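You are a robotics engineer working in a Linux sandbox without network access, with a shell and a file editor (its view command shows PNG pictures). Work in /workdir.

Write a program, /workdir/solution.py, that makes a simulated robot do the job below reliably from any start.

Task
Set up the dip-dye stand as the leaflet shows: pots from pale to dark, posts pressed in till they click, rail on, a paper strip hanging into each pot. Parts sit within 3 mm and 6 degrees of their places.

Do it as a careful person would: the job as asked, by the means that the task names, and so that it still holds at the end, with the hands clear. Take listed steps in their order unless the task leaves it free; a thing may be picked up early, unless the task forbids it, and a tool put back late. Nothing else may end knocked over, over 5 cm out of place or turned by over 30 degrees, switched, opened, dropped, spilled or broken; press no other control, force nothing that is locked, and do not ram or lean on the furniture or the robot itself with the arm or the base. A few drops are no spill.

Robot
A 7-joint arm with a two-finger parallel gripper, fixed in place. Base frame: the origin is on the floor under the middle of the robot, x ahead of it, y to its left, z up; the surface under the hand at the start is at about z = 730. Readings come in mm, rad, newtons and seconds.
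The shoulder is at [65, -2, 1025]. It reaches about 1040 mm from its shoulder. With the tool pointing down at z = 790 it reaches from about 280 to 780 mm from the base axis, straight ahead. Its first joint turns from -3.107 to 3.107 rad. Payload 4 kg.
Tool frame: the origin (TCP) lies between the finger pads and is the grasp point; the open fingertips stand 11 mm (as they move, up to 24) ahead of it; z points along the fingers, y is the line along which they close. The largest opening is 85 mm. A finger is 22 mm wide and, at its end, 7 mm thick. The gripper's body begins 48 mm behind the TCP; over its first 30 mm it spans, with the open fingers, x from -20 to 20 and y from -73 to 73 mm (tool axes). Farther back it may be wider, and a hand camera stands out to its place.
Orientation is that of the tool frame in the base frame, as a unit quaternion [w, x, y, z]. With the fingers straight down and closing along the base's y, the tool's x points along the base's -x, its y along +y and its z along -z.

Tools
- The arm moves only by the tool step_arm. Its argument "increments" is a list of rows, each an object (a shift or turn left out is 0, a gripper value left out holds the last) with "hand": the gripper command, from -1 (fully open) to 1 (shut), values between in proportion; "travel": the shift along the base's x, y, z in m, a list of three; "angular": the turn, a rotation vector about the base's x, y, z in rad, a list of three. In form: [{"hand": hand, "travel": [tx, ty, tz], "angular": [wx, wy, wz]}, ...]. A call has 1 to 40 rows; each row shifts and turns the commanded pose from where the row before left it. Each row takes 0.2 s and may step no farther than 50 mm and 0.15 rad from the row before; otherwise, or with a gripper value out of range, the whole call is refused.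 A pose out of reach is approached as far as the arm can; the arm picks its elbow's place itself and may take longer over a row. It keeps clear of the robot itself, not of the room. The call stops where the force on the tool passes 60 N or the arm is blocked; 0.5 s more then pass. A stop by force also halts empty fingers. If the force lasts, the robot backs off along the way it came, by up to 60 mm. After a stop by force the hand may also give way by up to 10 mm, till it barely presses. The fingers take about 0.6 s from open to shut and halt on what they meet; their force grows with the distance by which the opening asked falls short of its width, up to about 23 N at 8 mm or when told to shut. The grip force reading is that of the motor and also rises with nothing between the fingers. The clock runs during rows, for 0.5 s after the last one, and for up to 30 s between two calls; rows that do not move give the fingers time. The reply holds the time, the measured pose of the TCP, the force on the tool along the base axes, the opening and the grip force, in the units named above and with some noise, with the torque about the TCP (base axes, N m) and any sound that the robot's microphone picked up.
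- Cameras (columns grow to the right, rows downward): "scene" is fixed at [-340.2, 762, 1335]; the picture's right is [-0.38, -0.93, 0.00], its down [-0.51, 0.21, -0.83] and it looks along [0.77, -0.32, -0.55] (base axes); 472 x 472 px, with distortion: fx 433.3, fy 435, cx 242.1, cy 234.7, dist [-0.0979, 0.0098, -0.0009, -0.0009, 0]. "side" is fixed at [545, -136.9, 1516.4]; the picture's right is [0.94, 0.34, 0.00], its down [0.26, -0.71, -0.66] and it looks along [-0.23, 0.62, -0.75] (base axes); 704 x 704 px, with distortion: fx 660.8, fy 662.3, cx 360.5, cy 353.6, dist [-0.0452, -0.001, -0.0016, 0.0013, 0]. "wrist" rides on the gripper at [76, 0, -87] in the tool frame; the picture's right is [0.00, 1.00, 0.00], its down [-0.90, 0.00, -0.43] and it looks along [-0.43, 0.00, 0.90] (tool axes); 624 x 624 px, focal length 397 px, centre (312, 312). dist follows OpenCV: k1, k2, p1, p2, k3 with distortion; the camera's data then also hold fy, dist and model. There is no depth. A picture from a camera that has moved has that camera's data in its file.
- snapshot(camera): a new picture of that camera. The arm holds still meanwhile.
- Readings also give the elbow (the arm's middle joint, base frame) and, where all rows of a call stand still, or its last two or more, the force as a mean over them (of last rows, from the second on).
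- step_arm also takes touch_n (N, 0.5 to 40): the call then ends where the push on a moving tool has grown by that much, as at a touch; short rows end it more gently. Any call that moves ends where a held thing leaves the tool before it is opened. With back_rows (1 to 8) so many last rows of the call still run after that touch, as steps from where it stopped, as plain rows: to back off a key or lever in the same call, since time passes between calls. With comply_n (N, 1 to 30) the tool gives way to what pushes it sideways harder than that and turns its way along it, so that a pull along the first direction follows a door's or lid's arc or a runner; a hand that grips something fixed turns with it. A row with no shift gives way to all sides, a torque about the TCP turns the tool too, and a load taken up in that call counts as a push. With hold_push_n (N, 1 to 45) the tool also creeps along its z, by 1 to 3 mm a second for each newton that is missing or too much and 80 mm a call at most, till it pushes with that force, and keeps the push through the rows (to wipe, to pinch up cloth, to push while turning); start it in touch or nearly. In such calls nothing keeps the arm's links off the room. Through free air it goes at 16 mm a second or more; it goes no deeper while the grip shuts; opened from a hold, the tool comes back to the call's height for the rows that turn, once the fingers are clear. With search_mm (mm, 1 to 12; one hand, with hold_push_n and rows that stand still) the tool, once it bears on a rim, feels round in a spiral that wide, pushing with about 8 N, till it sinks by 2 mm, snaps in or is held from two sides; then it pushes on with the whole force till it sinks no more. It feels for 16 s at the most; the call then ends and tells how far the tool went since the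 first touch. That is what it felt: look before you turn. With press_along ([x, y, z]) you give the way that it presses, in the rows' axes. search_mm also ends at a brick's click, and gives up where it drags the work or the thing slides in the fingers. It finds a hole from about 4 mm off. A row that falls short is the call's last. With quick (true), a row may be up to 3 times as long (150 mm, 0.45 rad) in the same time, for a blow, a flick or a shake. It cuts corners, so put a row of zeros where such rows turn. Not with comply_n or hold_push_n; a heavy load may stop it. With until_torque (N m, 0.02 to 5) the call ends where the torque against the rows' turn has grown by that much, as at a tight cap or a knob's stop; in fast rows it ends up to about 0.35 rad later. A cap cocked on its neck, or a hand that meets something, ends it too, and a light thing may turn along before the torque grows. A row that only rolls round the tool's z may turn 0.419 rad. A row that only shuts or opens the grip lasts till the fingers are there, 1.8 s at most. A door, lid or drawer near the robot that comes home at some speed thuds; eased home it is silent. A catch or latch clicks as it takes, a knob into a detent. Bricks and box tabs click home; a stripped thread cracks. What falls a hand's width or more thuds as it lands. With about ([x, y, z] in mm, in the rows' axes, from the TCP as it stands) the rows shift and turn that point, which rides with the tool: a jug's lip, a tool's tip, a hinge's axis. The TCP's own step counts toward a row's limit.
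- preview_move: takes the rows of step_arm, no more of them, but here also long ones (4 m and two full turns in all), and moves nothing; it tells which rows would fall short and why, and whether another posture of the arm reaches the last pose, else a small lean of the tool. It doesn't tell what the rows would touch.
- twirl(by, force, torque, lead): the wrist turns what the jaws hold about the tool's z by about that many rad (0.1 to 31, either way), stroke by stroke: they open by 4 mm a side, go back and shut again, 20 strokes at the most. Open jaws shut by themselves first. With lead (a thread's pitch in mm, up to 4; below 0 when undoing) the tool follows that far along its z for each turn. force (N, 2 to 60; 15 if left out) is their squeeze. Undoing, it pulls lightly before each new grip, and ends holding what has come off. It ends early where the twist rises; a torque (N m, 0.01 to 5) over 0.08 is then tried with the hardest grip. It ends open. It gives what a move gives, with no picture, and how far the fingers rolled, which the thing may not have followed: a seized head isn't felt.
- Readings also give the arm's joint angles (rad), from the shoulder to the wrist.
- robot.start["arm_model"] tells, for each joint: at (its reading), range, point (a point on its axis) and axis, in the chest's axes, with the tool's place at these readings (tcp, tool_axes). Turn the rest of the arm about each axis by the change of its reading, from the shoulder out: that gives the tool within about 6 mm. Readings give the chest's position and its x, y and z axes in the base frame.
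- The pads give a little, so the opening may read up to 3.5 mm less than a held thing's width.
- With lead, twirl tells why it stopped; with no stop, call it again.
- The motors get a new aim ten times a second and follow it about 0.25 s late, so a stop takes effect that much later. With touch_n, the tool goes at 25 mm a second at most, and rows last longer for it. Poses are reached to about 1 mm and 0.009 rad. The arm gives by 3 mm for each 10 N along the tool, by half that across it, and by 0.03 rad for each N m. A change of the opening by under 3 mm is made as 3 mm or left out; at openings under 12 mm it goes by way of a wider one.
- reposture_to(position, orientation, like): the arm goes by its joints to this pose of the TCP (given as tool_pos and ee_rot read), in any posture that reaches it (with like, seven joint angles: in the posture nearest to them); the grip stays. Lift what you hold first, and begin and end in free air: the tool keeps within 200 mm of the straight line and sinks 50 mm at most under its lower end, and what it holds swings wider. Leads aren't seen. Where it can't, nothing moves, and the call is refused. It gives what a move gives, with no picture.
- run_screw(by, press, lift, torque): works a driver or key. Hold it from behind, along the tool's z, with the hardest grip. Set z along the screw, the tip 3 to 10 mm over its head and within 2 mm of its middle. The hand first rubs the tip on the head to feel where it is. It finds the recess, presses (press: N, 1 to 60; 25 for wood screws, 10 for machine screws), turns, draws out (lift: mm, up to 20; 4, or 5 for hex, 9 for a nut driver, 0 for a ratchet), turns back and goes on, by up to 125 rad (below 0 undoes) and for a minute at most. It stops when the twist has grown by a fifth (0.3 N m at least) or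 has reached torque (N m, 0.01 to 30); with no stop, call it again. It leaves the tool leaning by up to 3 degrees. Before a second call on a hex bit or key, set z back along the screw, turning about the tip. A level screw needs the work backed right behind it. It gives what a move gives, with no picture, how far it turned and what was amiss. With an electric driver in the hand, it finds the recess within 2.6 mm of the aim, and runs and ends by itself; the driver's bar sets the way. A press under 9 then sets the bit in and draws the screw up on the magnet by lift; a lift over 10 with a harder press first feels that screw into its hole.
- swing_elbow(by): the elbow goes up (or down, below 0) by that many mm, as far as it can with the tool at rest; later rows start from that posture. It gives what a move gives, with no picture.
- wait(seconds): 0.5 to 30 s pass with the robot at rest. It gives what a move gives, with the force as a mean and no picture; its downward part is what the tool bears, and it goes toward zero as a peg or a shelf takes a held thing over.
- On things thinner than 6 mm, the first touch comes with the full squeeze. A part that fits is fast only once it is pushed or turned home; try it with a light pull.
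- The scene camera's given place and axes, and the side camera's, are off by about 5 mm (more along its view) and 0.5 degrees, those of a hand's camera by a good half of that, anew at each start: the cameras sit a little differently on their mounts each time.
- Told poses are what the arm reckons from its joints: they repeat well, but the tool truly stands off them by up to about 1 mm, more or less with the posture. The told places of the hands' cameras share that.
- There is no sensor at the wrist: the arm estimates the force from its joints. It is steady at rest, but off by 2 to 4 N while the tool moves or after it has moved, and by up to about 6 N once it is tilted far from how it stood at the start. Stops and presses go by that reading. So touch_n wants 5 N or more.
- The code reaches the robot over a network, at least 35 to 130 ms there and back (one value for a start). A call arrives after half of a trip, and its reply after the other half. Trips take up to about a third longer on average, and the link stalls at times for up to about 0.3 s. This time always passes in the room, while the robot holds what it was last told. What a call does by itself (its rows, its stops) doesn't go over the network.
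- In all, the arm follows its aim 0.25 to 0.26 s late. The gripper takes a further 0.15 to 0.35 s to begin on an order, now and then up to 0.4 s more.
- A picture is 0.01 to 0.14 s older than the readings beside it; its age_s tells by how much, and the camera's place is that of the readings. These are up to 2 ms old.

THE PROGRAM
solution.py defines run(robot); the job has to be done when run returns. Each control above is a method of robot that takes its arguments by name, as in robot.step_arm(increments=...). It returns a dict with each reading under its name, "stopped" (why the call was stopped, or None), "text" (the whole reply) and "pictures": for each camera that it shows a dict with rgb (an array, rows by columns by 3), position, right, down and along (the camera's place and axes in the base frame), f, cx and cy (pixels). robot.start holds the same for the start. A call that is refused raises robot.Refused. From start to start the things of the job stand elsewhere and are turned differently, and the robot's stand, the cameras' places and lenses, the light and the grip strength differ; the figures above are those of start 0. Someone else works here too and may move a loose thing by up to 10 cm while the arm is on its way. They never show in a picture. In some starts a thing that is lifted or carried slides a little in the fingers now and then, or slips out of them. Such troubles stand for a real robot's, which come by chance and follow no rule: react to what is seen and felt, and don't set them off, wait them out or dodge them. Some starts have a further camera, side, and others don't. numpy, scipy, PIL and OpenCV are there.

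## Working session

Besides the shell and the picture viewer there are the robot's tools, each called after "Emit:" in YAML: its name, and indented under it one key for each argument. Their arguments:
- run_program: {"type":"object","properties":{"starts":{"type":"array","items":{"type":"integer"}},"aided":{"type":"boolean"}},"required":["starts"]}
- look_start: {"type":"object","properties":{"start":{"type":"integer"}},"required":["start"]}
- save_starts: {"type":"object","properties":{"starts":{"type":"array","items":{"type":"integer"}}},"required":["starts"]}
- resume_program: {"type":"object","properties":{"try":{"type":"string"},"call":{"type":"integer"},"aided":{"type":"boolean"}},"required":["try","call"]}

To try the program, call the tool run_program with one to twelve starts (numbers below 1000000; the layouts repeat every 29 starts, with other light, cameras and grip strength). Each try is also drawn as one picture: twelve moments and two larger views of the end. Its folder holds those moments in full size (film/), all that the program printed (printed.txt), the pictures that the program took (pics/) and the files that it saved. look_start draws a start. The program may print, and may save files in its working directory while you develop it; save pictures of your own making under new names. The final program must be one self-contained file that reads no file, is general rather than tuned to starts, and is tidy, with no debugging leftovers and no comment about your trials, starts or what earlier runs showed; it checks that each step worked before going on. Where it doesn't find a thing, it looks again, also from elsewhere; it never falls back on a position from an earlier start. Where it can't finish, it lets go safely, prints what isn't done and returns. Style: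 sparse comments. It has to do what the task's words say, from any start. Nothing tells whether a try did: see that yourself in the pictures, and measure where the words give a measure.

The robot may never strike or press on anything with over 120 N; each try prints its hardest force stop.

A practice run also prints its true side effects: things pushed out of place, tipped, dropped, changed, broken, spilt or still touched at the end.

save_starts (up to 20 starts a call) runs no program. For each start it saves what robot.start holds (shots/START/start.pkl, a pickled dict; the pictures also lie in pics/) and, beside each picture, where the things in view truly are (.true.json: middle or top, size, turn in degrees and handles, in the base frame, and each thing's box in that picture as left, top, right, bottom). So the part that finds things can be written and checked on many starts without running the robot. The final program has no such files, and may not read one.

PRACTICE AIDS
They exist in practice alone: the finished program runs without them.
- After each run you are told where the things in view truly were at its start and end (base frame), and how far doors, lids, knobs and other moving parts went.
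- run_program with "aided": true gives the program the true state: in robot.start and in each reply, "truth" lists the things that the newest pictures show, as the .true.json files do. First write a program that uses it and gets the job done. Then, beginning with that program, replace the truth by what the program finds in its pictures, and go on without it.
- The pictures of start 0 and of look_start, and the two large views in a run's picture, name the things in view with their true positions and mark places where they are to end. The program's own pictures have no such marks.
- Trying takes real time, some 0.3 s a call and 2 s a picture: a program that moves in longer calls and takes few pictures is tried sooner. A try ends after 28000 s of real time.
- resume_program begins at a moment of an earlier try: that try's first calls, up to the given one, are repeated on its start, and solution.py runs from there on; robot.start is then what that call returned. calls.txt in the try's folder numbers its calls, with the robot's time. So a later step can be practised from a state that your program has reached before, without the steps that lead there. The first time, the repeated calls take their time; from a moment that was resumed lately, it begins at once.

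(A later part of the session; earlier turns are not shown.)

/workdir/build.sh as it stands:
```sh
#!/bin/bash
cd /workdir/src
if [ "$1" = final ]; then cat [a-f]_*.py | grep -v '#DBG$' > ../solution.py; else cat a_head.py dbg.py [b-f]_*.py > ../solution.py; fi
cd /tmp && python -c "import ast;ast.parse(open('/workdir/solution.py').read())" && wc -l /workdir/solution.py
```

```bash
cd /workdir && cat src/f_job.py
```

```text
SAFE = TABLE + 180
LOOKOUTS = [(0, 60), (-320, 0), (320, 0), (-200, 180), (200, 180), (-180, -130), (180, -130), (-480, 0), (480, 0)]


class Job:
    def __init__(self, robot):
        self.robot, self.arm = robot, Arm(robot)
        self.mount = np.zeros(6)
        self.base = None
        self.placed = []
        self.loose = {}
        self.hold = self.source = None

    def snap(self):
        reply = self.robot.snapshot(camera='wrist')
        keep(inspect.stack()[1].function, reply, tool=(self.arm.tool.p, self.arm.tool.R), width=self.arm.width, mount=self.mount, base=self.base and (self.base.p, self.base.R), hold=self.hold and (self.hold.p, self.hold.R))  #DBG
        return Picture(reply['pictures']['wrist'], self.mount)

    def fingers(self):
        return [self.arm.tool(solid) for solid in finger_solids(self.arm.width)]

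    def solids(self, kinds=Part):
        return [(self.base @ part.place)(solid) for part in self.placed if isinstance(part, kinds) for solid in part.solids]

    def look_at(self, point, heading, distance):
        for lean in np.radians(np.arange(22, 51, 4)):
            R = attitude(heading, lean)
            tool = Pose(point - R @ (distance * CAMERA_AXIS + CAMERA_AT), R)
            if overreach(tool) < -10:
                break
        self.arm.travel(tool, SAFE, opening=85)
        return self.snap().without(self.fingers())

    def guesses_at_base(self):
        """Where the base may be: by the fixed cameras, then by looking round with the hand's."""
        yaws = np.radians(np.arange(0, 360, 3))
        if self.base is not None:
            yield self.base.p
        for camera in ('scene', 'side'):
            if camera in self.robot.start['pictures']:
                picture = Picture(self.robot.snapshot(camera=camera)['pictures'][camera])
                for score, pose in picture.search(BASE_EDGES, [*self.robot.start['tool_pos'][:2], BASE_TOP], 600, yaws, 4.0):
                    log(' fixed', camera, score, fmt(pose))  #DBG
                    yield pose.p
        for swing in (0, -0.6, 0.6, -1.2, 1.2):
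            yield turn((azimuth(self.robot.start['tool_pos']) + swing) * UP) @ [560, 0, BASE_TOP]

    def find_base(self):
        """Finds the base and, from four views of it, how the hand's camera sits."""
        for centre in self.guesses_at_base():
            pictures = [self.look_at(centre, azimuth(centre), 400).without(self.solids() if self.placed else [])]
            found = pictures[0].search(BASE_EDGES, centre, 220, np.radians(np.arange(0, 360, 2)), 3.0)
            log(' base search', [(s, fmt(p)) for s, p in found])  #DBG
            if not found or found[0][0] < 0.3:
                continue
            self.base = found[0][1]
            heading = facing(self.base.turned(np.pi / 2)).yaw
            for swing, distance in ((-1.2, 260), (0, 230), (1.2, 260)):
                pictures.append(self.look_at(self.base.p, heading + swing, distance).without(self.solids()))
            mount, base, support = calibrate(pictures, self.base)
            log(' calibrated', mount[:3], np.degrees(mount[3:]), fmt(base), support, true_of(base, 'base'))  #DBG
            if support > 0.7:
                self.mount, self.base = mount, base
                return
        raise Trouble('the base was not found')

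    def site(self, picture, part):
        """Where the picture shows this part's place to be."""
        prior = Pose.level(*self.base.p[:2], BASE_TOP, self.base.yaw)
        base = picture.without(self.solids()).fit(BASE_EDGES, prior, spread(1.5, 0.5, 0.02, 0.3))
        log('   base', fmt(base), true_of(base, 'base'))  #DBG
        if base.support < 0.65:
            raise Trouble('the base is not where it was')
        self.base = base
        if isinstance(part, Strip):
            rail = picture.without(self.solids(Strip)).fit(RAIL_EDGES, base @ RAIL.place, spread(1, 0.5, 0.05, 0.3), (4, 2.5, 2))
            log('   rail', fmt(rail), true_of(rail, 'slotted'))  #DBG
            if rail.support < 0.45:
                raise Trouble('the rail is not where it was')
            base = rail @ RAIL.place.inverse()
        return facing(base @ part.place)

    def find(self, part):
        pending = [other for other in PARTS if other not in self.placed]
        loose = self.loose.setdefault(type(part), [])
        pose = part.choose(loose, pending)
        for lookout in [part.home] + LOOKOUTS:
            if pose is not None:
                break
            centre = self.base([*lookout, 20])
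            picture = self.look_at(centre, azimuth(centre), 380)
            loose[:] = [seen for seen in part.spot(picture, centre)
                        if all(seen.apart(self.base @ other.place) > 15 for other in self.placed if type(other) is type(part))]
            pose = part.choose(loose, pending)
        if pose is None:
            raise Trouble('it was not found')
        loose.remove(pose)
        return part.turned_for_grasp(pose, loose)

    def recognise(self, part, pose):
        seen = self.snap().without(self.fingers()).fit(part.edges, pose, spread(3, 3, 0.3, 3 if part.keyed else 0.1), (10, 6, 4, 2.5, 2))
        log('   recognise', fmt(seen), (seen.p - pose.p).round(1), true_of(seen, part))  #DBG
        if seen.support < part.proof or seen.seen < 0.25:
            raise Trouble('it is not where it was')
        return seen.levelled()

    def fetch(self, part):
        arm = self.arm
        pose = self.find(part)
        arm.travel(part.tool_for(pose).lifted(part.hover), SAFE, opening=part.opening)
        for _ in range(3):
            before, pose = pose, self.recognise(part, pose)
            if pose.apart(before) < 1.5:
                break
        arm.go(part.tool_for(pose), step=7, touch_n=8)
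        pose = self.recognise(part, pose)
        if np.linalg.norm(part.tool_for(pose).p - arm.tool.p) > 1.2:
            arm.go(part.tool_for(pose), step=3, touch_n=8)
        arm.fingers(0)
        self.source, self.hold = pose, arm.tool.inverse() @ pose
        self.hold.p[1] = 0
        self.feel_hold(part)
        arm.go(arm.aim.lifted(part.draw), step=20)

    def feel_hold(self, part):
        if abs(self.arm.width - part.width) > 4:
            raise Trouble('it is not in the fingers')

    def see_hold(self, picture, part):
        """Measures how the part sits in the fingers, where it may have slid or turned."""
        self.feel_hold(part)
        freedom = np.r_[3, 0.5, 3, np.radians([0.5, 2, 0.3])]
        expected = self.arm.tool @ self.hold
        seen = picture.fit(part.held_edges, expected, freedom)
        log('   held', fmt(seen), (expected.inverse() @ seen).p, np.degrees(turn_of(expected.R.T @ seen.R)), true_of(seen, part))  #DBG
        if seen.support < 0.75:
            slides = [expected @ Pose(part.grip + [x, 0, z], turn([0, pitch, 0])) @ Pose(-part.grip)
                      for x in (-4, 0, 4) for z in (-15, -10, -5, 0, 5) for pitch in np.radians([-9, -6, -3, 0, 3, 6, 9])]
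            best = max((picture.fit(part.held_edges, slide, freedom, (5, 3, 2)) for slide in slides), key=lambda fit: fit.support * fit.seen)
            log('   slid', fmt(best), (expected.inverse() @ best).p, np.degrees(turn_of(expected.R.T @ best.R)))  #DBG
            seen = best if best.support > seen.support + 0.08 else seen
        if seen.support < 0.4:
            raise Trouble('it cannot be made out in the fingers')
        self.hold = self.arm.tool.inverse() @ seen
        return picture.without(self.fingers() + [seen(solid) for solid in part.solids])

    def deliver(self, part):
        arm = self.arm

        def lookout(place):
            return place @ Pose([-part.back, 0, part.entry + part.gap]) @ self.hold.inverse()

        place = facing(self.base @ part.place)
        spare = part.level - place(part.feet[0])[2] - part.entry - part.gap
        arm.travel(lookout(place).lifted(spare), lookout(place).p[2] + spare, step=part.pace)
        for _ in range(9):
            place = self.site(self.see_hold(self.snap(), part), part)
            over = lookout(place)
            log('   miss', round(self.miss(part, over), 2), 'above', round(arm.tool.p[2] - over.p[2], 1))  #DBG
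            if self.miss(part, over) > 4 or arm.tool.p[2] > over.p[2] + 10:
                arm.go(over.lifted(max(arm.tool.p[2] - over.p[2], 0)), over, step=7, touch_n=8)
            elif self.seat(part, place @ self.hold.inverse()):
                return
            else:
                arm.go(arm.aim.lifted(over.p[2] - arm.tool.p[2]), over, step=15)
        raise Trouble('it would not go into its place')

    def miss(self, part, goal):
        feet = self.hold(part.feet)
        return np.linalg.norm((goal(feet) - self.arm.tool(feet))[:, :2], axis=1).max()

    def seat(self, part, goal):
        """Lowers the part into its place and tells whether it went all the way."""
        arm = self.arm
        arm.go(goal.lifted(part.entry + 7), step=15)
        log('   steer', round(self.miss(part, goal), 2))  #DBG
        for gap in (4, 3, 2.5, 2):
            arm.steer(goal.lifted(part.entry + gap), self.hold(part.feet.mean(0)))
            log('   steer', round(self.miss(part, goal), 2))  #DBG
            if self.miss(part, goal) < part.slack:
                break
        arm.sink(arm.tool.p[2] - goal.p[2] + 6, 7, 10 if part.entry > 20 else 30)
        if 4 < arm.tool.p[2] - goal.p[2] < part.entry + 3 and not isinstance(part, Strip):
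            log('   caught', round(arm.tool.p[2] - goal.p[2], 1), 'miss', round(self.miss(part, goal), 2))  #DBG
            arm.grope()
        self.feel_hold(part)
        log('   short', round(arm.tool.p[2] - goal.p[2], 1), 'miss', round(self.miss(part, goal), 2))  #DBG
        return arm.tool.p[2] - goal.p[2] < 4

    def press_home(self, part):
        """Presses a post that has not clicked yet with the shut fingertips on its pin."""
        arm = self.arm
        for force in (30, 40):
            if 'snap' in arm.heard:
                return
            place = self.site(self.look(part), part)
            R = attitude(place.yaw, 0)
            over = Pose(place([0, 0, PIN + 8]) - R @ [0, 3, fingertip(0)], R)
            arm.travel(over.lifted(25), SAFE, opening=0)
            arm.go(over)
            arm.sink(35, force, 35)
            self.let_go(part)
        if 'snap' not in arm.heard:
            raise Trouble('it did not click')

    def let_go(self, part):
        if self.hold is not None:
            self.arm.fingers(part.opening)
            self.hold = None
        rise = max(part.hover if self.arm.aim.p[2] < SAFE else 0, SAFE - self.arm.aim.p[2])
        self.arm.go(within_reach(self.arm.aim.lifted(rise)), step=35)

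    def sits(self, picture, part):
        place = self.site(picture.without([(self.base @ part.place)(solid) for solid in part.solids]), part)
        seen = picture.fit(part.edges, place, spread(2, 1, 0.5, 3 if part.keyed else 0.1))
        off = place.inverse() @ seen
        log('   sits', fmt(seen), off.p, np.degrees([off.yaw, off.tilt]), true_of(seen, part))  #DBG
        return seen.support > part.proof * 0.9 and np.linalg.norm(off.p) < 3 and max(abs(off.yaw), off.tilt) < np.radians(5.5)

    def look(self, part):
        place = facing(self.base @ part.place)
        return self.look_at(place.p, place.yaw, 330 if part is RAIL else 220)

    def install(self, part, again):
        if not (again and self.sits(self.look(part), part)):
            self.fetch(part)
            self.arm.heard = ''
            self.deliver(part)
            if isinstance(part, Post) and 'snap' not in self.arm.heard:
                self.arm.sink(18, 25, 18)
            self.let_go(part)
            if not self.sits(self.snap().without(self.fingers()), part):
                raise Trouble('it does not sit in its place')
        if isinstance(part, Post):
            self.press_home(part)
        self.placed.append(part)

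    def recover(self, part):
        self.loose.clear()
        arm = self.arm
        if self.hold is not None and abs(arm.width - part.width) < 4:
            goal = self.source @ self.hold.inverse()
            level = goal.p[2] + part.level - self.source(part.feet[0])[2]
            arm.travel(goal.lifted(part.draw), level, step=part.pace)
            arm.sink(part.draw + 5, 8)
        self.let_go(part)

    def do(self):
        self.find_base()
        for part in PARTS:
            if part in self.placed: continue  #DBG
            for attempt in range(4):
                log('PART', part.name, attempt)  #DBG
                try:
                    self.install(part, attempt > 0)
                    break
                except Trouble as trouble:
                    log('TROUBLE', trouble)  #DBG
                    print('TROUBLE', part.name, trouble)  #DBG
                    self.recover(part)
                    if 'not found' in str(trouble): raise  #DBG
                    if 'base' in str(trouble):
                        self.find_base()
            else:
                raise Trouble(part.name)


def run(robot):
    job = Job(robot)
    if SKIP: job.placed = PARTS[:SKIP]; job.base = Pose.level(*SKIP_BASE)  #DBG
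    try:
        job.do()
    except Trouble as trouble:
        print('Not done:', trouble)
```

```bash
cd /workdir && ./build.sh && cat summ.sh
```

```text
925 /workdir/solution.py
#!/bin/bash
# usage: summ.sh RUNDIR pattern
grep -E "${2:-PART|TROUBLE|slid|caught|heard|stopped in}" $1/log.txt | sed 's/ q \[.*\] t / t /; s/ err \[.* F / F /; s/np.float64//g'| cut -c1-${3:-200}
```

Emit:
run_program:
  starts: [7,8,9,10,11,12,13,14,15,16,17,18]
  aided: true

```text
start 7: the program ran to its end; ended at 392 s after 232 calls; force stops 0; side effects: none; picture: runs/014_start7/film.png
truly, at the start (base frame, mm): dip stand base middle [424.0, 404.0, 743.0], turned -41.0 degrees; cream dye pot middle [305.0, 639.0, 762.0], turned -46.0 degrees; yellow dye pot middle [142.0, 605.0, 762.0], turned -46.0 degrees; orange dye pot middle [205.0, 541.0, 762.0], turned -46.0 degrees; red dye pot middle [242.0, 703.0, 762.0], turned -46.0 degrees; brown dye pot middle [223.0, 622.0, 762.0], turned -46.0 degrees; slotted rail middle [536.0, 469.0, 736.0], turned -49.0 degrees; paper strip middle [642.0, 99.0, 796.0], turned -47.0 degrees; paper strip middle [672.0, 127.0, 796.0], turned -47.0 degrees; paper strip middle [703.0, 156.0, 796.0], turned -47.0 degrees; paper strip middle [734.0, 184.0, 796.0], turned -47.0 degrees; paper strip middle [765.0, 213.0, 796.0], turned -47.0 degrees; rail post middle [614.0, 200.0, 799.0], turned -47.0 degrees; rail post middle [665.0, 248.0, 799.0], turned -47.0 degrees; dye tray middle [223.0, 622.0, 736.0], turned -46.0 degrees
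truly, at the end (base frame, mm): dip stand base middle [424.0, 404.0, 743.0], turned -41.0 degrees; cream dye pot middle [341.0, 478.0, 774.0], turned 24.0 degrees; yellow dye pot middle [382.0, 441.0, 774.0], turned 11.0 degrees; orange dye pot middle [424.0, 403.0, 774.0], turned 18.0 degrees; red dye pot middle [466.0, 367.0, 774.0], turned 18.0 degrees; brown dye pot middle [509.0, 329.0, 774.0], turned 18.0 degrees; slotted rail middle [425.0, 403.0, 847.0], turned -42.0 degrees; paper strip middle [340.0, 478.0, 819.0], turned -42.0 degrees; paper strip middle [383.0, 440.0, 819.0], turned -42.0 degrees; paper strip middle [425.0, 404.0, 819.0], turned -41.0 degrees; paper strip middle [467.0, 367.0, 819.0], turned -42.0 degrees; paper strip middle [508.0, 329.0, 819.0], turned -41.0 degrees; rail post middle [303.0, 511.0, 802.0], turned -41.0 degrees; rail post middle [546.0, 296.0, 802.0], turned -41.0 degrees; strip holder middle [673.0, 188.0, 780.0], turned -47.0 degrees; dip stand leaflet middle [678.0, 603.0, 863.0], turned -53.0 degrees

start 8: the program ran to its end; ended at 384 s after 228 calls; force stops 0; side effects: none; picture: runs/014_start8/film.png
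truly, at the start (base frame, mm): dip stand base middle [336.0, 429.0, 743.0], turned -52.0 degrees; cream dye pot middle [227.0, 699.0, 762.0], turned -50.0 degrees; yellow dye pot middle [62.0, 678.0, 762.0], turned -50.0 degrees; orange dye pot middle [120.0, 609.0, 762.0], turned -50.0 degrees; red dye pot middle [169.0, 768.0, 762.0], turned -50.0 degrees; brown dye pot middle [144.0, 688.0, 762.0], turned -50.0 degrees; slotted rail middle [412.0, 518.0, 736.0], turned -46.0 degrees; paper strip middle [525.0, 131.0, 796.0], turned -54.0 degrees; paper strip middle [559.0, 156.0, 796.0], turned -54.0 degrees; paper strip middle [593.0, 181.0, 796.0], turned -54.0 degrees; paper strip middle [627.0, 206.0, 796.0], turned -54.0 degrees; paper strip middle [661.0, 231.0, 796.0], turned -54.0 degrees; rail post middle [510.0, 235.0, 799.0], turned -54.0 degrees; rail post middle [566.0, 277.0, 799.0], turned -54.0 degrees; dye tray middle [144.0, 688.0, 736.0], turned -50.0 degrees
truly, at the end (base frame, mm): dip stand base middle [336.0, 429.0, 743.0], turned -52.0 degrees; cream dye pot middle [267.0, 518.0, 774.0], turned 1.0 degrees; yellow dye pot middle [301.0, 474.0, 774.0], turned 8.0 degrees; orange dye pot middle [336.0, 428.0, 774.0], turned -7.0 degrees; red dye pot middle [370.0, 385.0, 774.0], turned -4.0 degrees; brown dye pot middle [405.0, 341.0, 774.0], turned -7.0 degrees; slotted rail middle [336.0, 430.0, 847.0], turned -52.0 degrees; paper strip middle [268.0, 519.0, 819.0], turned -53.0 degrees; paper strip middle [301.0, 474.0, 819.0], turned -53.0 degrees; paper strip middle [337.0, 431.0, 819.0], turned -53.0 degrees; paper strip middle [371.0, 387.0, 819.0], turned -52.0 degrees; paper strip middle [404.0, 342.0, 819.0], turned -52.0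 degrees; rail post middle [237.0, 557.0, 802.0], turned -49.0 degrees; rail post middle [436.0, 301.0, 802.0], turned -52.0 degrees; strip holder middle [566.0, 217.0, 780.0], turned -54.0 degrees; dip stand leaflet middle [530.0, 663.0, 863.0], turned -47.0 degrees

start 9: the program ran to its end; ended at 416 s after 256 calls; force stops 0; side effects: dip strip0 broken; picture: runs/014_start9/film.png
truly, at the start (base frame, mm): dip stand base middle [365.0, 419.0, 743.0], turned -40.0 degrees; cream dye pot middle [231.0, 646.0, 762.0], turned -44.0 degrees; yellow dye pot middle [69.0, 609.0, 762.0], turned -44.0 degrees; orange dye pot middle [133.0, 546.0, 762.0], turned -44.0 degrees; red dye pot middle [167.0, 709.0, 762.0], turned -44.0 degrees; brown dye pot middle [150.0, 628.0, 762.0], turned -44.0 degrees; slotted rail middle [461.0, 474.0, 736.0], turned -44.0 degrees; paper strip middle [572.0, 98.0, 796.0], turned -48.0 degrees; paper strip middle [603.0, 126.0, 796.0], turned -48.0 degrees; paper strip middle [635.0, 154.0, 796.0], turned -48.0 degrees; paper strip middle [666.0, 182.0, 796.0], turned -48.0 degrees; paper strip middle [698.0, 209.0, 796.0], turned -48.0 degrees; rail post middle [547.0, 200.0, 799.0], turned -48.0 degrees; rail post middle [599.0, 246.0, 799.0], turned -48.0 degrees; dye tray middle [150.0, 628.0, 736.0], turned -44.0 degrees
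truly, at the end (base frame, mm): dip stand base middle [365.0, 419.0, 743.0], turned -40.0 degrees; cream dye pot middle [281.0, 492.0, 774.0], turned 21.0 degrees; yellow dye pot middle [323.0, 455.0, 774.0], turned 16.0 degrees; orange dye pot middle [366.0, 419.0, 774.0], turned 13.0 degrees; red dye pot middle [409.0, 383.0, 774.0], turned 13.0 degrees; brown dye pot middle [451.0, 346.0, 774.0], turned 13.0 degrees; slotted rail middle [366.0, 420.0, 847.0], turned -40.0 degrees; paper strip middle [335.0, 663.0, 740.0], turned 106.0 degrees; paper strip middle [282.0, 493.0, 819.0], turned -41.0 degrees; paper strip middle [324.0, 457.0, 819.0], turned -40.0 degrees; paper strip middle [366.0, 421.0, 819.0], turned -40.0 degrees; paper strip middle [409.0, 384.0, 819.0], turned -40.0 degrees; rail post middle [242.0, 524.0, 802.0], turned -40.0 degrees; rail post middle [489.0, 315.0, 802.0], turned -40.0 degrees; strip holder middle [605.0, 187.0, 780.0], turned -48.0 degrees
TROUBLE strip 1 it is not in the fingers
TROUBLE strip 5 it was not found
Not done: it was not found

start 10: the program ran to its end; ended at 470 s after 280 calls; force stops 0; side effects: none; picture: runs/014_start10/film.png
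truly, at the start (base frame, mm): dip stand base middle [215.0, 462.0, 743.0], turned -34.0 degrees; cream dye pot middle [91.0, 718.0, 762.0], turned -47.0 degrees; yellow dye pot middle [-72.0, 688.0, 762.0], turned -47.0 degrees; orange dye pot middle [-11.0, 622.0, 762.0], turned -47.0 degrees; red dye pot middle [30.0, 784.0, 762.0], turned -47.0 degrees; brown dye pot middle [9.0, 703.0, 762.0], turned -47.0 degrees; slotted rail middle [294.0, 552.0, 736.0], turned -43.0 degrees; paper strip middle [411.0, 179.0, 796.0], turned -60.0 degrees; paper strip middle [448.0, 200.0, 796.0], turned -60.0 degrees; paper strip middle [484.0, 221.0, 796.0], turned -60.0 degrees; paper strip middle [520.0, 242.0, 796.0], turned -60.0 degrees; paper strip middle [557.0, 263.0, 796.0], turned -60.0 degrees; rail post middle [407.0, 284.0, 799.0], turned -60.0 degrees; rail post middle [468.0, 319.0, 799.0], turned -60.0 degrees; dye tray middle [9.0, 703.0, 736.0], turned -47.0 degrees
truly, at the end (base frame, mm): dip stand base middle [215.0, 462.0, 743.0], turned -34.0 degrees; cream dye pot middle [122.0, 525.0, 774.0], turned 21.0 degrees; yellow dye pot middle [168.0, 494.0, 774.0], turned -63.0 degrees; orange dye pot middle [215.0, 462.0, 774.0], turned 2.0 degrees; red dye pot middle [261.0, 431.0, 774.0], turned 7.0 degrees; brown dye pot middle [308.0, 399.0, 774.0], turned 5.0 degrees; slotted rail middle [214.0, 463.0, 847.0], turned -34.0 degrees; paper strip middle [121.0, 525.0, 819.0], turned -34.0 degrees; paper strip middle [169.0, 495.0, 819.0], turned -35.0 degrees; paper strip middle [216.0, 464.0, 819.0], turned -34.0 degrees; paper strip middle [260.0, 431.0, 819.0], turned -35.0 degrees; paper strip middle [352.0, 322.0, 737.0], turned -44.0 degrees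; rail post middle [80.0, 553.0, 802.0], turned -34.0 degrees; rail post middle [349.0, 372.0, 802.0], turned -34.0 degrees; strip holder middle [461.0, 261.0, 780.0], turned -60.0 degrees
TROUBLE the yellow pot it is not where it was
TROUBLE the yellow pot it is not where it was
TROUBLE strip 5 the arm was stopped on its way
TROUBLE strip 5 the arm was stopped on its way
TROUBLE strip 5 it was not found
Not done: it was not found

start 11: the program ran to its end; ended at 394 s after 232 calls; force stops 0; side effects: none; picture: runs/014_start11/film.png
truly, at the start (base frame, mm): dip stand base middle [389.0, 425.0, 743.0], turned -31.0 degrees; cream dye pot middle [261.0, 694.0, 762.0], turned -44.0 degrees; yellow dye pot middle [99.0, 655.0, 762.0], turned -44.0 degrees; orange dye pot middle [164.0, 593.0, 762.0], turned -44.0 degrees; red dye pot middle [196.0, 756.0, 762.0], turned -44.0 degrees; brown dye pot middle [180.0, 674.0, 762.0], turned -44.0 degrees; slotted rail middle [489.0, 504.0, 736.0], turned -44.0 degrees; paper strip middle [609.0, 135.0, 796.0], turned -45.0 degrees; paper strip middle [639.0, 165.0, 796.0], turned -45.0 degrees; paper strip middle [668.0, 194.0, 796.0], turned -45.0 degrees; paper strip middle [698.0, 224.0, 796.0], turned -45.0 degrees; paper strip middle [728.0, 254.0, 796.0], turned -45.0 degrees; rail post middle [578.0, 235.0, 799.0], turned -45.0 degrees; rail post middle [627.0, 285.0, 799.0], turned -45.0 degrees; strip holder middle [636.0, 226.0, 780.0], turned -45.0 degrees
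truly, at the end (base frame, mm): dip stand base middle [389.0, 425.0, 743.0], turned -31.0 degrees; cream dye pot middle [293.0, 483.0, 774.0], turned 31.0 degrees; yellow dye pot middle [340.0, 454.0, 774.0], turned 29.0 degrees; orange dye pot middle [389.0, 424.0, 774.0], turned 25.0 degrees; red dye pot middle [437.0, 396.0, 774.0], turned 20.0 degrees; brown dye pot middle [484.0, 366.0, 774.0], turned 26.0 degrees; slotted rail middle [389.0, 425.0, 847.0], turned -31.0 degrees; paper strip middle [294.0, 482.0, 819.0], turned -31.0 degrees; paper strip middle [342.0, 454.0, 819.0], turned -31.0 degrees; paper strip middle [389.0, 425.0, 819.0], turned -31.0 degrees; paper strip middle [437.0, 396.0, 819.0], turned -31.0 degrees; paper strip middle [485.0, 366.0, 819.0], turned -31.0 degrees; rail post middle [250.0, 508.0, 802.0], turned -31.0 degrees; rail post middle [528.0, 341.0, 802.0], turned -31.0 degrees; strip holder middle [636.0, 226.0, 780.0], turned -45.0 degrees; dip stand leaflet middle [618.0, 676.0, 863.0], turned -53.0 degrees

start 12: the program ran to its end; ended at 400 s after 246 calls; force stops 0; side effects: dip strip0 broken; dip strip1 broken; dip strip2 broken; dip strip4 broken; picture: runs/014_start12/film.png
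truly, at the start (base frame, mm): dip stand base middle [403.0, 435.0, 743.0], turned -52.0 degrees; cream dye pot middle [285.0, 697.0, 762.0], turned -49.0 degrees; yellow dye pot middle [121.0, 672.0, 762.0], turned -49.0 degrees; orange dye pot middle [180.0, 605.0, 762.0], turned -49.0 degrees; red dye pot middle [226.0, 765.0, 762.0], turned -49.0 degrees; brown dye pot middle [203.0, 685.0, 762.0], turned -49.0 degrees; slotted rail middle [480.0, 512.0, 736.0], turned -44.0 degrees; paper strip middle [594.0, 137.0, 796.0], turned -49.0 degrees; paper strip middle [626.0, 165.0, 796.0], turned -49.0 degrees; paper strip middle [658.0, 192.0, 796.0], turned -49.0 degrees; paper strip middle [690.0, 220.0, 796.0], turned -49.0 degrees; paper strip middle [721.0, 247.0, 796.0], turned -49.0 degrees; rail post middle [571.0, 240.0, 799.0], turned -49.0 degrees; rail post middle [624.0, 286.0, 799.0], turned -49.0 degrees; strip holder middle [628.0, 226.0, 780.0], turned -49.0 degrees
truly, at the end (base frame, mm): dip stand base middle [403.0, 435.0, 743.0], turned -53.0 degrees; cream dye pot middle [336.0, 523.0, 774.0], turned 6.0 degrees; yellow dye pot middle [369.0, 479.0, 774.0], turned 3.0 degrees; orange dye pot middle [404.0, 435.0, 774.0], turned -1.0 degrees; red dye pot middle [438.0, 390.0, 774.0], turned 0.0 degrees; brown dye pot middle [472.0, 345.0, 774.0], turned 0.0 degrees; slotted rail middle [404.0, 435.0, 847.0], turned -53.0 degrees; paper strip middle [337.0, 525.0, 819.0], turned -52.0 degrees; paper strip middle [370.0, 481.0, 819.0], turned -52.0 degrees; paper strip middle [405.0, 437.0, 819.0], turned -53.0 degrees; paper strip middle [438.0, 392.0, 819.0], turned -52.0 degrees; paper strip middle [472.0, 348.0, 819.0], turned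 -52.0 degrees; rail post middle [305.0, 563.0, 802.0], turned -53.0 degrees; rail post middle [502.0, 306.0, 802.0], turned -53.0 degrees; strip holder middle [628.0, 227.0, 780.0], turned -50.0 degrees; dip stand leaflet middle [624.0, 655.0, 863.0], turned -45.0 degrees

start 13: the program ran to its end; ended at 417 s after 237 calls; force stops 0; side effects: none; picture: runs/014_start13/film.png
truly, at the start (base frame, mm): dip stand base middle [316.0, 486.0, 743.0], turned -44.0 degrees; cream dye pot middle [210.0, 748.0, 762.0], turned -51.0 degrees; yellow dye pot middle [44.0, 731.0, 762.0], turned -51.0 degrees; orange dye pot middle [101.0, 661.0, 762.0], turned -51.0 degrees; red dye pot middle [153.0, 818.0, 762.0], turned -51.0 degrees; brown dye pot middle [127.0, 740.0, 762.0], turned -51.0 degrees; slotted rail middle [417.0, 546.0, 736.0], turned -40.0 degrees; paper strip middle [529.0, 204.0, 796.0], turned -50.0 degrees; paper strip middle [561.0, 231.0, 796.0], turned -50.0 degrees; paper strip middle [593.0, 259.0, 796.0], turned -50.0 degrees; paper strip middle [625.0, 286.0, 796.0], turned -50.0 degrees; paper strip middle [657.0, 313.0, 796.0], turned -50.0 degrees; rail post middle [506.0, 307.0, 799.0], turned -50.0 degrees; rail post middle [560.0, 352.0, 799.0], turned -50.0 degrees; dye tray middle [127.0, 740.0, 736.0], turned -51.0 degrees
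truly, at the end (base frame, mm): dip stand base middle [316.0, 486.0, 743.0], turned -44.0 degrees; cream dye pot middle [236.0, 565.0, 774.0], turned 1.0 degrees; yellow dye pot middle [276.0, 525.0, 774.0], turned 13.0 degrees; orange dye pot middle [316.0, 487.0, 774.0], turned -2.0 degrees; red dye pot middle [355.0, 447.0, 774.0], turned 1.0 degrees; brown dye pot middle [395.0, 408.0, 774.0], turned 0.0 degrees; slotted rail middle [316.0, 486.0, 847.0], turned -45.0 degrees; paper strip middle [236.0, 566.0, 819.0], turned -45.0 degrees; paper strip middle [276.0, 526.0, 819.0], turned -44.0 degrees; paper strip middle [316.0, 487.0, 819.0], turned -45.0 degrees; paper strip middle [356.0, 447.0, 819.0], turned -45.0 degrees; paper strip middle [395.0, 408.0, 819.0], turned -45.0 degrees; rail post middle [200.0, 599.0, 802.0], turned -42.0 degrees; rail post middle [432.0, 373.0, 802.0], turned -45.0 degrees; strip holder middle [564.0, 293.0, 780.0], turned -50.0 degrees; dip stand leaflet middle [538.0, 719.0, 863.0], turned -34.0 degrees

start 14: the program ran to its end; ended at 247 s after 149 calls; force stops 0; side effects: none; picture: runs/014_start14/film.png
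truly, at the start (base frame, mm): dip stand base middle [351.0, 418.0, 743.0], turned -37.0 degrees; cream dye pot middle [203.0, 700.0, 762.0], turned -45.0 degrees; yellow dye pot middle [41.0, 663.0, 762.0], turned -45.0 degrees; orange dye pot middle [105.0, 600.0, 762.0], turned -45.0 degrees; red dye pot middle [139.0, 763.0, 762.0], turned -45.0 degrees; brown dye pot middle [122.0, 681.0, 762.0], turned -45.0 degrees; slotted rail middle [433.0, 495.0, 736.0], turned -47.0 degrees; paper strip middle [531.0, 127.0, 796.0], turned -49.0 degrees; paper strip middle [562.0, 154.0, 796.0], turned -49.0 degrees; paper strip middle [594.0, 182.0, 796.0], turned -49.0 degrees; paper strip middle [626.0, 209.0, 796.0], turned -49.0 degrees; paper strip middle [658.0, 237.0, 796.0], turned -49.0 degrees; rail post middle [507.0, 229.0, 799.0], turned -49.0 degrees; rail post middle [560.0, 275.0, 799.0], turned -49.0 degrees; strip holder middle [565.0, 216.0, 780.0], turned -49.0 degrees; dip stand leaflet middle [559.0, 632.0, 863.0], turned -60.0 degrees
truly, at the end (base frame, mm): dip stand base middle [351.0, 418.0, 743.0], turned -37.0 degrees; cream dye pot middle [262.0, 486.0, 774.0], turned 20.0 degrees; yellow dye pot middle [306.0, 452.0, 774.0], turned 17.0 degrees; orange dye pot middle [351.0, 417.0, 774.0], turned 12.0 degrees; red dye pot middle [395.0, 383.0, 774.0], turned 14.0 degrees; brown dye pot middle [440.0, 351.0, 774.0], turned 13.0 degrees; slotted rail middle [433.0, 495.0, 736.0], turned -47.0 degrees; paper strip middle [531.0, 127.0, 796.0], turned -49.0 degrees; paper strip middle [562.0, 154.0, 796.0], turned -49.0 degrees; paper strip middle [594.0, 182.0, 796.0], turned -49.0 degrees; paper strip middle [626.0, 209.0, 796.0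], turned -49.0 degrees; paper strip middle [657.0, 237.0, 796.0], turned -49.0 degrees; rail post middle [222.0, 516.0, 802.0], turned -51.0 degrees; rail post middle [469.0, 308.0, 814.0], turned -46.0 degrees; strip holder middle [564.0, 216.0, 780.0], turned -49.0 degrees
TROUBLE the post at the dark end the arm was stopped on its way
TROUBLE the post at the dark end it was not found
Not done: it was not found

start 15: the program ran to its end; ended at 399 s after 247 calls; force stops 0; side effects: none; picture: runs/014_start15/film.png
truly, at the start (base frame, mm): dip stand base middle [230.0, 483.0, 743.0], turned -40.0 degrees; cream dye pot middle [96.0, 706.0, 762.0], turned -49.0 degrees; yellow dye pot middle [-69.0, 682.0, 762.0], turned -49.0 degrees; orange dye pot middle [-10.0, 614.0, 762.0], turned -49.0 degrees; red dye pot middle [36.0, 774.0, 762.0], turned -49.0 degrees; brown dye pot middle [13.0, 694.0, 762.0], turned -49.0 degrees; slotted rail middle [327.0, 537.0, 736.0], turned -47.0 degrees; paper strip middle [417.0, 167.0, 796.0], turned -52.0 degrees; paper strip middle [450.0, 193.0, 796.0], turned -52.0 degrees; paper strip middle [483.0, 219.0, 796.0], turned -52.0 degrees; paper strip middle [516.0, 245.0, 796.0], turned -52.0 degrees; paper strip middle [549.0, 271.0, 796.0], turned -52.0 degrees; rail post middle [398.0, 270.0, 799.0], turned -52.0 degrees; rail post middle [453.0, 313.0, 799.0], turned -52.0 degrees; strip holder middle [456.0, 254.0, 780.0], turned -52.0 degrees; dip stand leaflet middle [440.0, 699.0, 863.0], turned -51.0 degrees
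truly, at the end (base frame, mm): dip stand base middle [230.0, 483.0, 743.0], turned -40.0 degrees; cream dye pot middle [144.0, 555.0, 774.0], turned 10.0 degrees; yellow dye pot middle [187.0, 518.0, 774.0], turned -29.0 degrees; orange dye pot middle [229.0, 483.0, 774.0], turned -5.0 degrees; red dye pot middle [273.0, 447.0, 774.0], turned 0.0 degrees; brown dye pot middle [316.0, 410.0, 774.0], turned -2.0 degrees; slotted rail middle [230.0, 484.0, 847.0], turned -40.0 degrees; paper strip middle [146.0, 557.0, 819.0], turned -40.0 degrees; paper strip middle [189.0, 520.0, 819.0], turned -40.0 degrees; paper strip middle [231.0, 484.0, 819.0], turned -40.0 degrees; paper strip middle [272.0, 448.0, 819.0], turned -40.0 degrees; paper strip middle [316.0, 413.0, 819.0], turned -40.0 degrees; rail post middle [106.0, 587.0, 802.0], turned -41.0 degrees; rail post middle [353.0, 378.0, 802.0], turned -40.0 degrees; strip holder middle [456.0, 254.0, 780.0], turned -52.0 degrees; dip stand leaflet middle [440.0, 699.0, 863.0], turned -51.0 degrees

start 16: the program ran to its end; ended at 401 s after 243 calls; force stops 0; side effects: none; picture: runs/014_start16/film.png
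truly, at the start (base frame, mm): dip stand base middle [331.0, 407.0, 743.0], turned -33.0 degrees; cream dye pot middle [190.0, 685.0, 762.0], turned -44.0 degrees; yellow dye pot middle [28.0, 648.0, 762.0], turned -44.0 degrees; orange dye pot middle [92.0, 585.0, 762.0], turned -44.0 degrees; red dye pot middle [126.0, 748.0, 762.0], turned -44.0 degrees; brown dye pot middle [109.0, 666.0, 762.0], turned -44.0 degrees; slotted rail middle [434.0, 504.0, 736.0], turned -42.0 degrees; paper strip middle [548.0, 131.0, 796.0], turned -47.0 degrees; paper strip middle [579.0, 159.0, 796.0], turned -47.0 degrees; paper strip middle [610.0, 188.0, 796.0], turned -47.0 degrees; paper strip middle [641.0, 216.0, 796.0], turned -47.0 degrees; paper strip middle [671.0, 245.0, 796.0], turned -47.0 degrees; rail post middle [521.0, 232.0, 799.0], turned -47.0 degrees; rail post middle [572.0, 280.0, 799.0], turned -47.0 degrees; dye tray middle [109.0, 666.0, 736.0], turned -44.0 degrees; dip stand leaflet middle [543.0, 628.0, 863.0], turned -41.0 degrees
truly, at the end (base frame, mm): dip stand base middle [331.0, 407.0, 743.0], turned -33.0 degrees; cream dye pot middle [238.0, 468.0, 774.0], turned 64.0 degrees; yellow dye pot middle [284.0, 437.0, 774.0], turned 20.0 degrees; orange dye pot middle [331.0, 406.0, 774.0], turned 15.0 degrees; red dye pot middle [379.0, 377.0, 774.0], turned 18.0 degrees; brown dye pot middle [426.0, 347.0, 774.0], turned 17.0 degrees; slotted rail middle [331.0, 408.0, 847.0], turned -33.0 degrees; paper strip middle [237.0, 470.0, 819.0], turned -33.0 degrees; paper strip middle [285.0, 440.0, 819.0], turned -33.0 degrees; paper strip middle [331.0, 409.0, 819.0], turned -33.0 degrees; paper strip middle [378.0, 378.0, 819.0], turned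 -32.0 degrees; paper strip middle [426.0, 349.0, 819.0], turned -33.0 degrees; rail post middle [195.0, 494.0, 802.0], turned -33.0 degrees; rail post middle [468.0, 319.0, 802.0], turned -32.0 degrees; strip holder middle [579.0, 221.0, 780.0], turned -47.0 degrees; dip stand leaflet middle [543.0, 628.0, 863.0], turned -41.0 degrees
TROUBLE the cream pot it is not where it was

start 17: the program ran to its end; ended at 403 s after 238 calls; force stops 0; side effects: none; picture: runs/014_start17/film.png
truly, at the start (base frame, mm): dip stand base middle [406.0, 416.0, 743.0], turned -38.0 degrees; cream dye pot middle [267.0, 669.0, 762.0], turned -39.0 degrees; yellow dye pot middle [109.0, 618.0, 762.0], turned -39.0 degrees; orange dye pot middle [178.0, 561.0, 762.0], turned -39.0 degrees; red dye pot middle [197.0, 726.0, 762.0], turned -39.0 degrees; brown dye pot middle [188.0, 643.0, 762.0], turned -39.0 degrees; slotted rail middle [487.0, 492.0, 736.0], turned -43.0 degrees; paper strip middle [609.0, 135.0, 796.0], turned -45.0 degrees; paper strip middle [639.0, 165.0, 796.0], turned -45.0 degrees; paper strip middle [668.0, 194.0, 796.0], turned -45.0 degrees; paper strip middle [698.0, 224.0, 796.0], turned -45.0 degrees; paper strip middle [728.0, 254.0, 796.0], turned -45.0 degrees; rail post middle [578.0, 235.0, 799.0], turned -45.0 degrees; rail post middle [627.0, 285.0, 799.0], turned -45.0 degrees
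truly, at the end (base frame, mm): dip stand base middle [406.0, 416.0, 743.0], turned -38.0 degrees; cream dye pot middle [318.0, 485.0, 774.0], turned 31.0 degrees; yellow dye pot middle [362.0, 450.0, 774.0], turned 18.0 degrees; orange dye pot middle [406.0, 417.0, 774.0], turned 25.0 degrees; red dye pot middle [451.0, 382.0, 774.0], turned 24.0 degrees; brown dye pot middle [495.0, 348.0, 774.0], turned 24.0 degrees; slotted rail middle [406.0, 417.0, 847.0], turned -38.0 degrees; paper strip middle [318.0, 487.0, 819.0], turned -38.0 degrees; paper strip middle [362.0, 451.0, 819.0], turned -38.0 degrees; paper strip middle [406.0, 417.0, 819.0], turned -38.0 degrees; paper strip middle [450.0, 383.0, 819.0], turned -38.0 degrees; paper strip middle [494.0, 349.0, 819.0], turned -38.0 degrees; rail post middle [278.0, 515.0, 802.0], turned -37.0 degrees; rail post middle [535.0, 318.0, 802.0], turned -37.0 degrees; strip holder middle [636.0, 226.0, 780.0], turned -45.0 degrees; dip stand leaflet middle [628.0, 635.0, 863.0], turned -42.0 degrees

start 18: the program ran to its end; ended at 394 s after 237 calls; force stops 0; side effects: none; picture: runs/014_start18/film.png
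truly, at the start (base frame, mm): dip stand base middle [371.0, 434.0, 743.0], turned -34.0 degrees; cream dye pot middle [233.0, 721.0, 762.0], turned -39.0 degrees; yellow dye pot middle [75.0, 668.0, 762.0], turned -39.0 degrees; orange dye pot middle [146.0, 612.0, 762.0], turned -39.0 degrees; red dye pot middle [163.0, 778.0, 762.0], turned -39.0 degrees; brown dye pot middle [154.0, 695.0, 762.0], turned -39.0 degrees; slotted rail middle [448.0, 551.0, 736.0], turned -37.0 degrees; paper strip middle [584.0, 163.0, 796.0], turned -47.0 degrees; paper strip middle [615.0, 192.0, 796.0], turned -47.0 degrees; paper strip middle [645.0, 220.0, 796.0], turned -47.0 degrees; paper strip middle [676.0, 249.0, 796.0], turned -47.0 degrees; paper strip middle [707.0, 278.0, 796.0], turned -47.0 degrees; rail post middle [556.0, 264.0, 799.0], turned -47.0 degrees; rail post middle [607.0, 312.0, 799.0], turned -47.0 degrees
truly, at the end (base frame, mm): dip stand base middle [371.0, 434.0, 743.0], turned -34.0 degrees; cream dye pot middle [279.0, 497.0, 774.0], turned 31.0 degrees; yellow dye pot middle [325.0, 465.0, 774.0], turned 18.0 degrees; orange dye pot middle [371.0, 433.0, 774.0], turned 25.0 degrees; red dye pot middle [417.0, 402.0, 774.0], turned 25.0 degrees; brown dye pot middle [464.0, 370.0, 774.0], turned 24.0 degrees; slotted rail middle [371.0, 434.0, 847.0], turned -35.0 degrees; paper strip middle [279.0, 498.0, 819.0], turned -35.0 degrees; paper strip middle [325.0, 466.0, 819.0], turned -35.0 degrees; paper strip middle [371.0, 435.0, 819.0], turned -35.0 degrees; paper strip middle [417.0, 402.0, 819.0], turned -35.0 degrees; paper strip middle [462.0, 371.0, 819.0], turned -34.0 degrees; rail post middle [238.0, 525.0, 802.0], turned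 -34.0 degrees; rail post middle [505.0, 342.0, 802.0], turned -34.0 degrees; strip holder middle [614.0, 253.0, 780.0], turned -47.0 degrees; dip stand leaflet middle [569.0, 703.0, 863.0], turned -39.0 degrees
```

```bash
cd /workdir && awk '/PART strip 1 0/,/PART strip 3 0/' runs/014_start12/log.txt | sed 's/ q \[.*\] t / t /; s/np.float64//g' | cut -c1-260
```

```text
PART strip 1 0
  send 21 {} 85 to [ 577.4  183.4 1046.5] err [ 0.6  1.6 -0.5] [ 0.19  0.05 -0.01] F [-1.0, 0.7, -0.1] w 84.8 t 263.9 
  PIC 49 look_at
   holder 0.78 [629.3 225.7 730.4] yaw -49.51 tilt 0.01 seen 1.00 sup 0.85
   in holder [(0.96), (0.87), (0.79), (0.94), (0.75)]
  send 5 {} 40.0 to [592.8 136.  914.5] err [ 0.7  1.4 -0.7] [0.28 0.38 0.28] F [-1.2, 1.7, 2.5] w 40.5 t 267.0 
  PIC 50 recognise
   recognise [594.3 138.2 849.9] yaw 40.17 tilt 0.03 seen 1.00 sup 0.94 [ 0.   0.9 -0.5] TRUE paper [594.0, 138.0, 796.0] yaw -49.0 tilt 0
  send 11 {'touch_n': 8} None to [592.8 136.9 859. ] err [ 0.5  1.8 -1. ] [0.28 0.29 0.01] F [-0.4, 1.1, 1.7] w 40.5 t 270.1 
  PIC 51 recognise
   recognise [594.9 138.6 850.4] yaw 40.22 tilt 0.04 seen 1.00 sup 0.77 [0.5 0.4 0.5] TRUE paper [594.0, 138.0, 796.0] yaw -49.0 tilt 0
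  send 1 {'touch_n': 8} None to [593.3 137.3 859.5] err [ 0.7  0.8 -0.9] [ 0.28  0.29 -0.04] F [-0.2, 0.9, 1.9] w 40.5 t 271.1 
  fingers 0 w 24.8 44.6 F [-0.2, 0.8, 1.7] [593.7 138.2 859. ] 
  send 7 {} None to [593.3 137.3 955.5] err [ 1.   1.3 -0.2] [ 0.28  0.29 -0.04] F [0.2, 0.0, -1.0] w 24.5 t 274.2 heard: crack
  send 18 {} None to [334.9 523.3 998.6] err [ 0.5  1.5 -0.3] [0.19 0.08 0.24] F [0.3, 0.2, 0.3] w 24.5 t 278.4 
  PIC 52 deliver
   NEWPLACE paper strip [334.0, 526.0, 935.0] -52.0 1 was [721.0, 247.0, 796.0]
   held [336.1 525.6 989.7] yaw 37.56 tilt 0.53 seen 1.00 sup 0.69 [-0.07  0.12  0.04] [0.32 0.03 0.02] TRUE paper [334.0, 526.0, 935.0] yaw -52.0 tilt 1
   slid [333.7 524.  984.1] yaw 37.56 tilt 1.11 seen 1.00 sup 0.82 [-2.98  0.28 -5.62] [ 0.45 -0.84  0.03]
   base [403.9 435.4 756.3] yaw -52.71 tilt 0.00 seen 0.30 sup 1.00 TRUE dip [403.0, 435.0, 743.0] yaw -53.0 tilt 0
   rail [403.7 436.  854.1] yaw -52.91 tilt 0.00 seen 0.70 sup 0.75 TRUE slotted [403.0, 435.0, 847.0] yaw -53.0 tilt 0
   miss 1.96 above -6.0
  send 2 {} None to [337.9 526.4 983.3] err [ 0.7  1.4 -0.2] [0.27 0.05 0.03] F [-0.8, 0.9, 2.0] w 24.5 t 280.4 
   steer 2.08
  send 1 {} None to [337.5 525.3 980.6] err [ 0.5  0.9 -0.3] [0.43 0.07 0.05] F [-0.9, 1.2, 2.3] w 24.5 t 281.1 
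   steer 0.39
  send 29 {'touch_n': 7} None to [337.5 525.3 882.6] err [ 0.4  0.9 -0.3] [-0.02  0.28  0.13] F [-3.3, 0.5, 2.0] w 24.5 t 287.5 
   short -6.0 miss 0.79
  fingers 40.0 w 40.0 0.0 F [-1.9, 1.0, 1.1] [337.9 526.1 882.3] 
  send 3 {} None to [337.5 525.3 937.6] err [ 0.5  0.7 -0.4] [-0.02  0.28  0.13] F [-1.3, 1.2, -0.8] w 40.0 t 289.8 
  PIC 53 install
   NEWPLACE paper strip [337.0, 525.0, 819.0] -53.0 0 was [334.0, 526.0, 935.0]
   base [404.3 434.9 756. ] yaw -52.64 tilt 0.00 seen 0.13 sup 1.00 TRUE dip [403.0, 435.0, 743.0] yaw -53.0 tilt 0
   rail [404.3 435.3 854. ] yaw -52.94 tilt 0.00 seen 0.43 sup 0.91 TRUE slotted [403.0, 435.0, 847.0] yaw -53.0 tilt 0
   sits [337.1 524.1 874.2] yaw 36.91 tilt 0.10 seen 1.00 sup 0.79 [-0.12 -0.64  0.21] [-0.15  0.1 ] TRUE paper [337.0, 525.0, 819.0] yaw -53.0 tilt 0
PART strip 2 0
  send 13 {} 40.0 to [625.2 163.1 914.5] err [ 0.7  0.9 -0.8] [ 0.42  0.45 -0.09] F [-0.5, 1.4, 0.0] w 40.0 t 293.2 
  PIC 54 recognise
   recognise [625.9 165.2 847.7] yaw 40.10 tilt 0.02 seen 1.00 sup 0.94 [-0.8  0.8 -2.7] TRUE paper [625.0, 165.0, 796.0] yaw -50.0 tilt 0
  send 11 {'touch_n': 8} None to [624.3 163.9 856.8] err [ 0.4  1.1 -0.6] [0.22 0.39 0.3 ] F [-0.8, 1.0, 1.4] w 40.0 t 296.4 
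  PIC 55 recognise
   recognise [625.3 165.5 848.4] yaw 40.31 tilt 0.02 seen 1.00 sup 0.87 [-0.6  0.3  0.7] TRUE paper [625.0, 165.0, 796.0] yaw -50.0 tilt 0
  send 1 {'touch_n': 8} None to [623.8 164.2 857.5] err [ 0.2  0.9 -0.7] [0.21 0.37 0.23] F [-0.1, 1.2, 1.3] w 40.0 t 297.3 
  fingers 0 w 24.5 44.2 F [-0.5, 1.4, 2.4] [624.  165.  857.2] 
  send 7 {} None to [623.8 164.2 953.5] err [ 0.5  1.1 -0.2] [0.21 0.37 0.23] F [-0.9, 0.6, -0.1] w 23.5 t 300.4 heard: crack
  send 16 {} None to [369.3 478.5 998.8] err [ 0.6  2.1 -0.7] [0.21 0.09 0.17] F [-0.8, -0.3, 1.3] w 23.5 t 304.3 
  PIC 56 deliver
   NEWPLACE paper strip [371.0, 482.0, 937.0] -52.0 1 was [337.0, 525.0, 819.0]
   held [370.8 481.4 990.6] yaw 37.55 tilt 0.71 seen 1.00 sup 0.80 [-0.1  -0.07  1.26] [ 0.   -0.61  0.03] TRUE paper [371.0, 482.0, 937.0] yaw -52.0 tilt 1
   base [403.7 436.5 756.6] yaw -52.81 tilt 0.00 seen 0.34 sup 1.00 TRUE dip [403.0, 435.0, 743.0] yaw -53.0 tilt 0
   rail [403.8 436.4 854.4] yaw -52.99 tilt 0.00 seen 0.71 sup 0.74 TRUE slotted [403.0, 435.0, 847.0] yaw -53.0 tilt 0
   miss 2.04 above 0.2
  send 2 {} None to [369.2 480.4 976.9] err [ 0.4  1.9 -0.4] [ 0.16 -0.03  0.01] F [-0.6, 0.3, 0.7] w 23.5 t 305.5 
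   steer 2.25
  send 1 {} None to [368.9 479.1 974.3] err [ 0.9  2.  -0.5] [ 0.26 -0.05  0.02] F [-1.1, 0.8, 0.7] w 23.5 t 306.2 
   steer 1.21
  send 1 {} None to [368.4 478.6 973.5] err [ 0.8  1.2 -0.4] [ 0.35 -0.07  0.03] F [-1.1, 0.6, 0.6] w 23.5 t 307.0 
   steer 0.32
  send 29 {'touch_n': 7} None to [368.4 478.6 876.3] err [0.9 2.1 4.1] [ 0.35 -0.07  0.03] F [-0.1, -0.2, 2.4] w 23.5 t 313.5 stopped in row 29: TOUCH
   short -1.5 miss 0.62
  fingers 40.0 w 40.5 0.0 F [-0.1, 0.3, 1.9] [369.3 480.3 880.1] 
  send 3 {} None to [369.3 480.7 935.4] err [-0.2 -0.4 -0.4] [-0.51  0.08 -0.08] F [-1.0, 0.7, 1.3] w 40.5 t 315.8 
  PIC 57 install
   NEWPLACE paper strip [370.0, 481.0, 819.0] -52.0 0 was [371.0, 482.0, 937.0]
   base [404.  435.2 755.9] yaw -52.76 tilt 0.00 seen 0.15 sup 1.00 TRUE dip [403.0, 435.0, 743.0] yaw -53.0 tilt 0
   rail [403.8 435.6 853.6] yaw -52.93 tilt 0.01 seen 0.48 sup 0.96 TRUE slotted [403.0, 435.0, 847.0] yaw -53.0 tilt 0
   sits [371.4 480.5 873.6] yaw 37.41 tilt 0.06 seen 1.00 sup 0.68 [ 1.19 -0.68  0.04] [0.34 0.06] TRUE paper [370.0, 481.0, 819.0] yaw -52.0 tilt 0
PART strip 3 0
```

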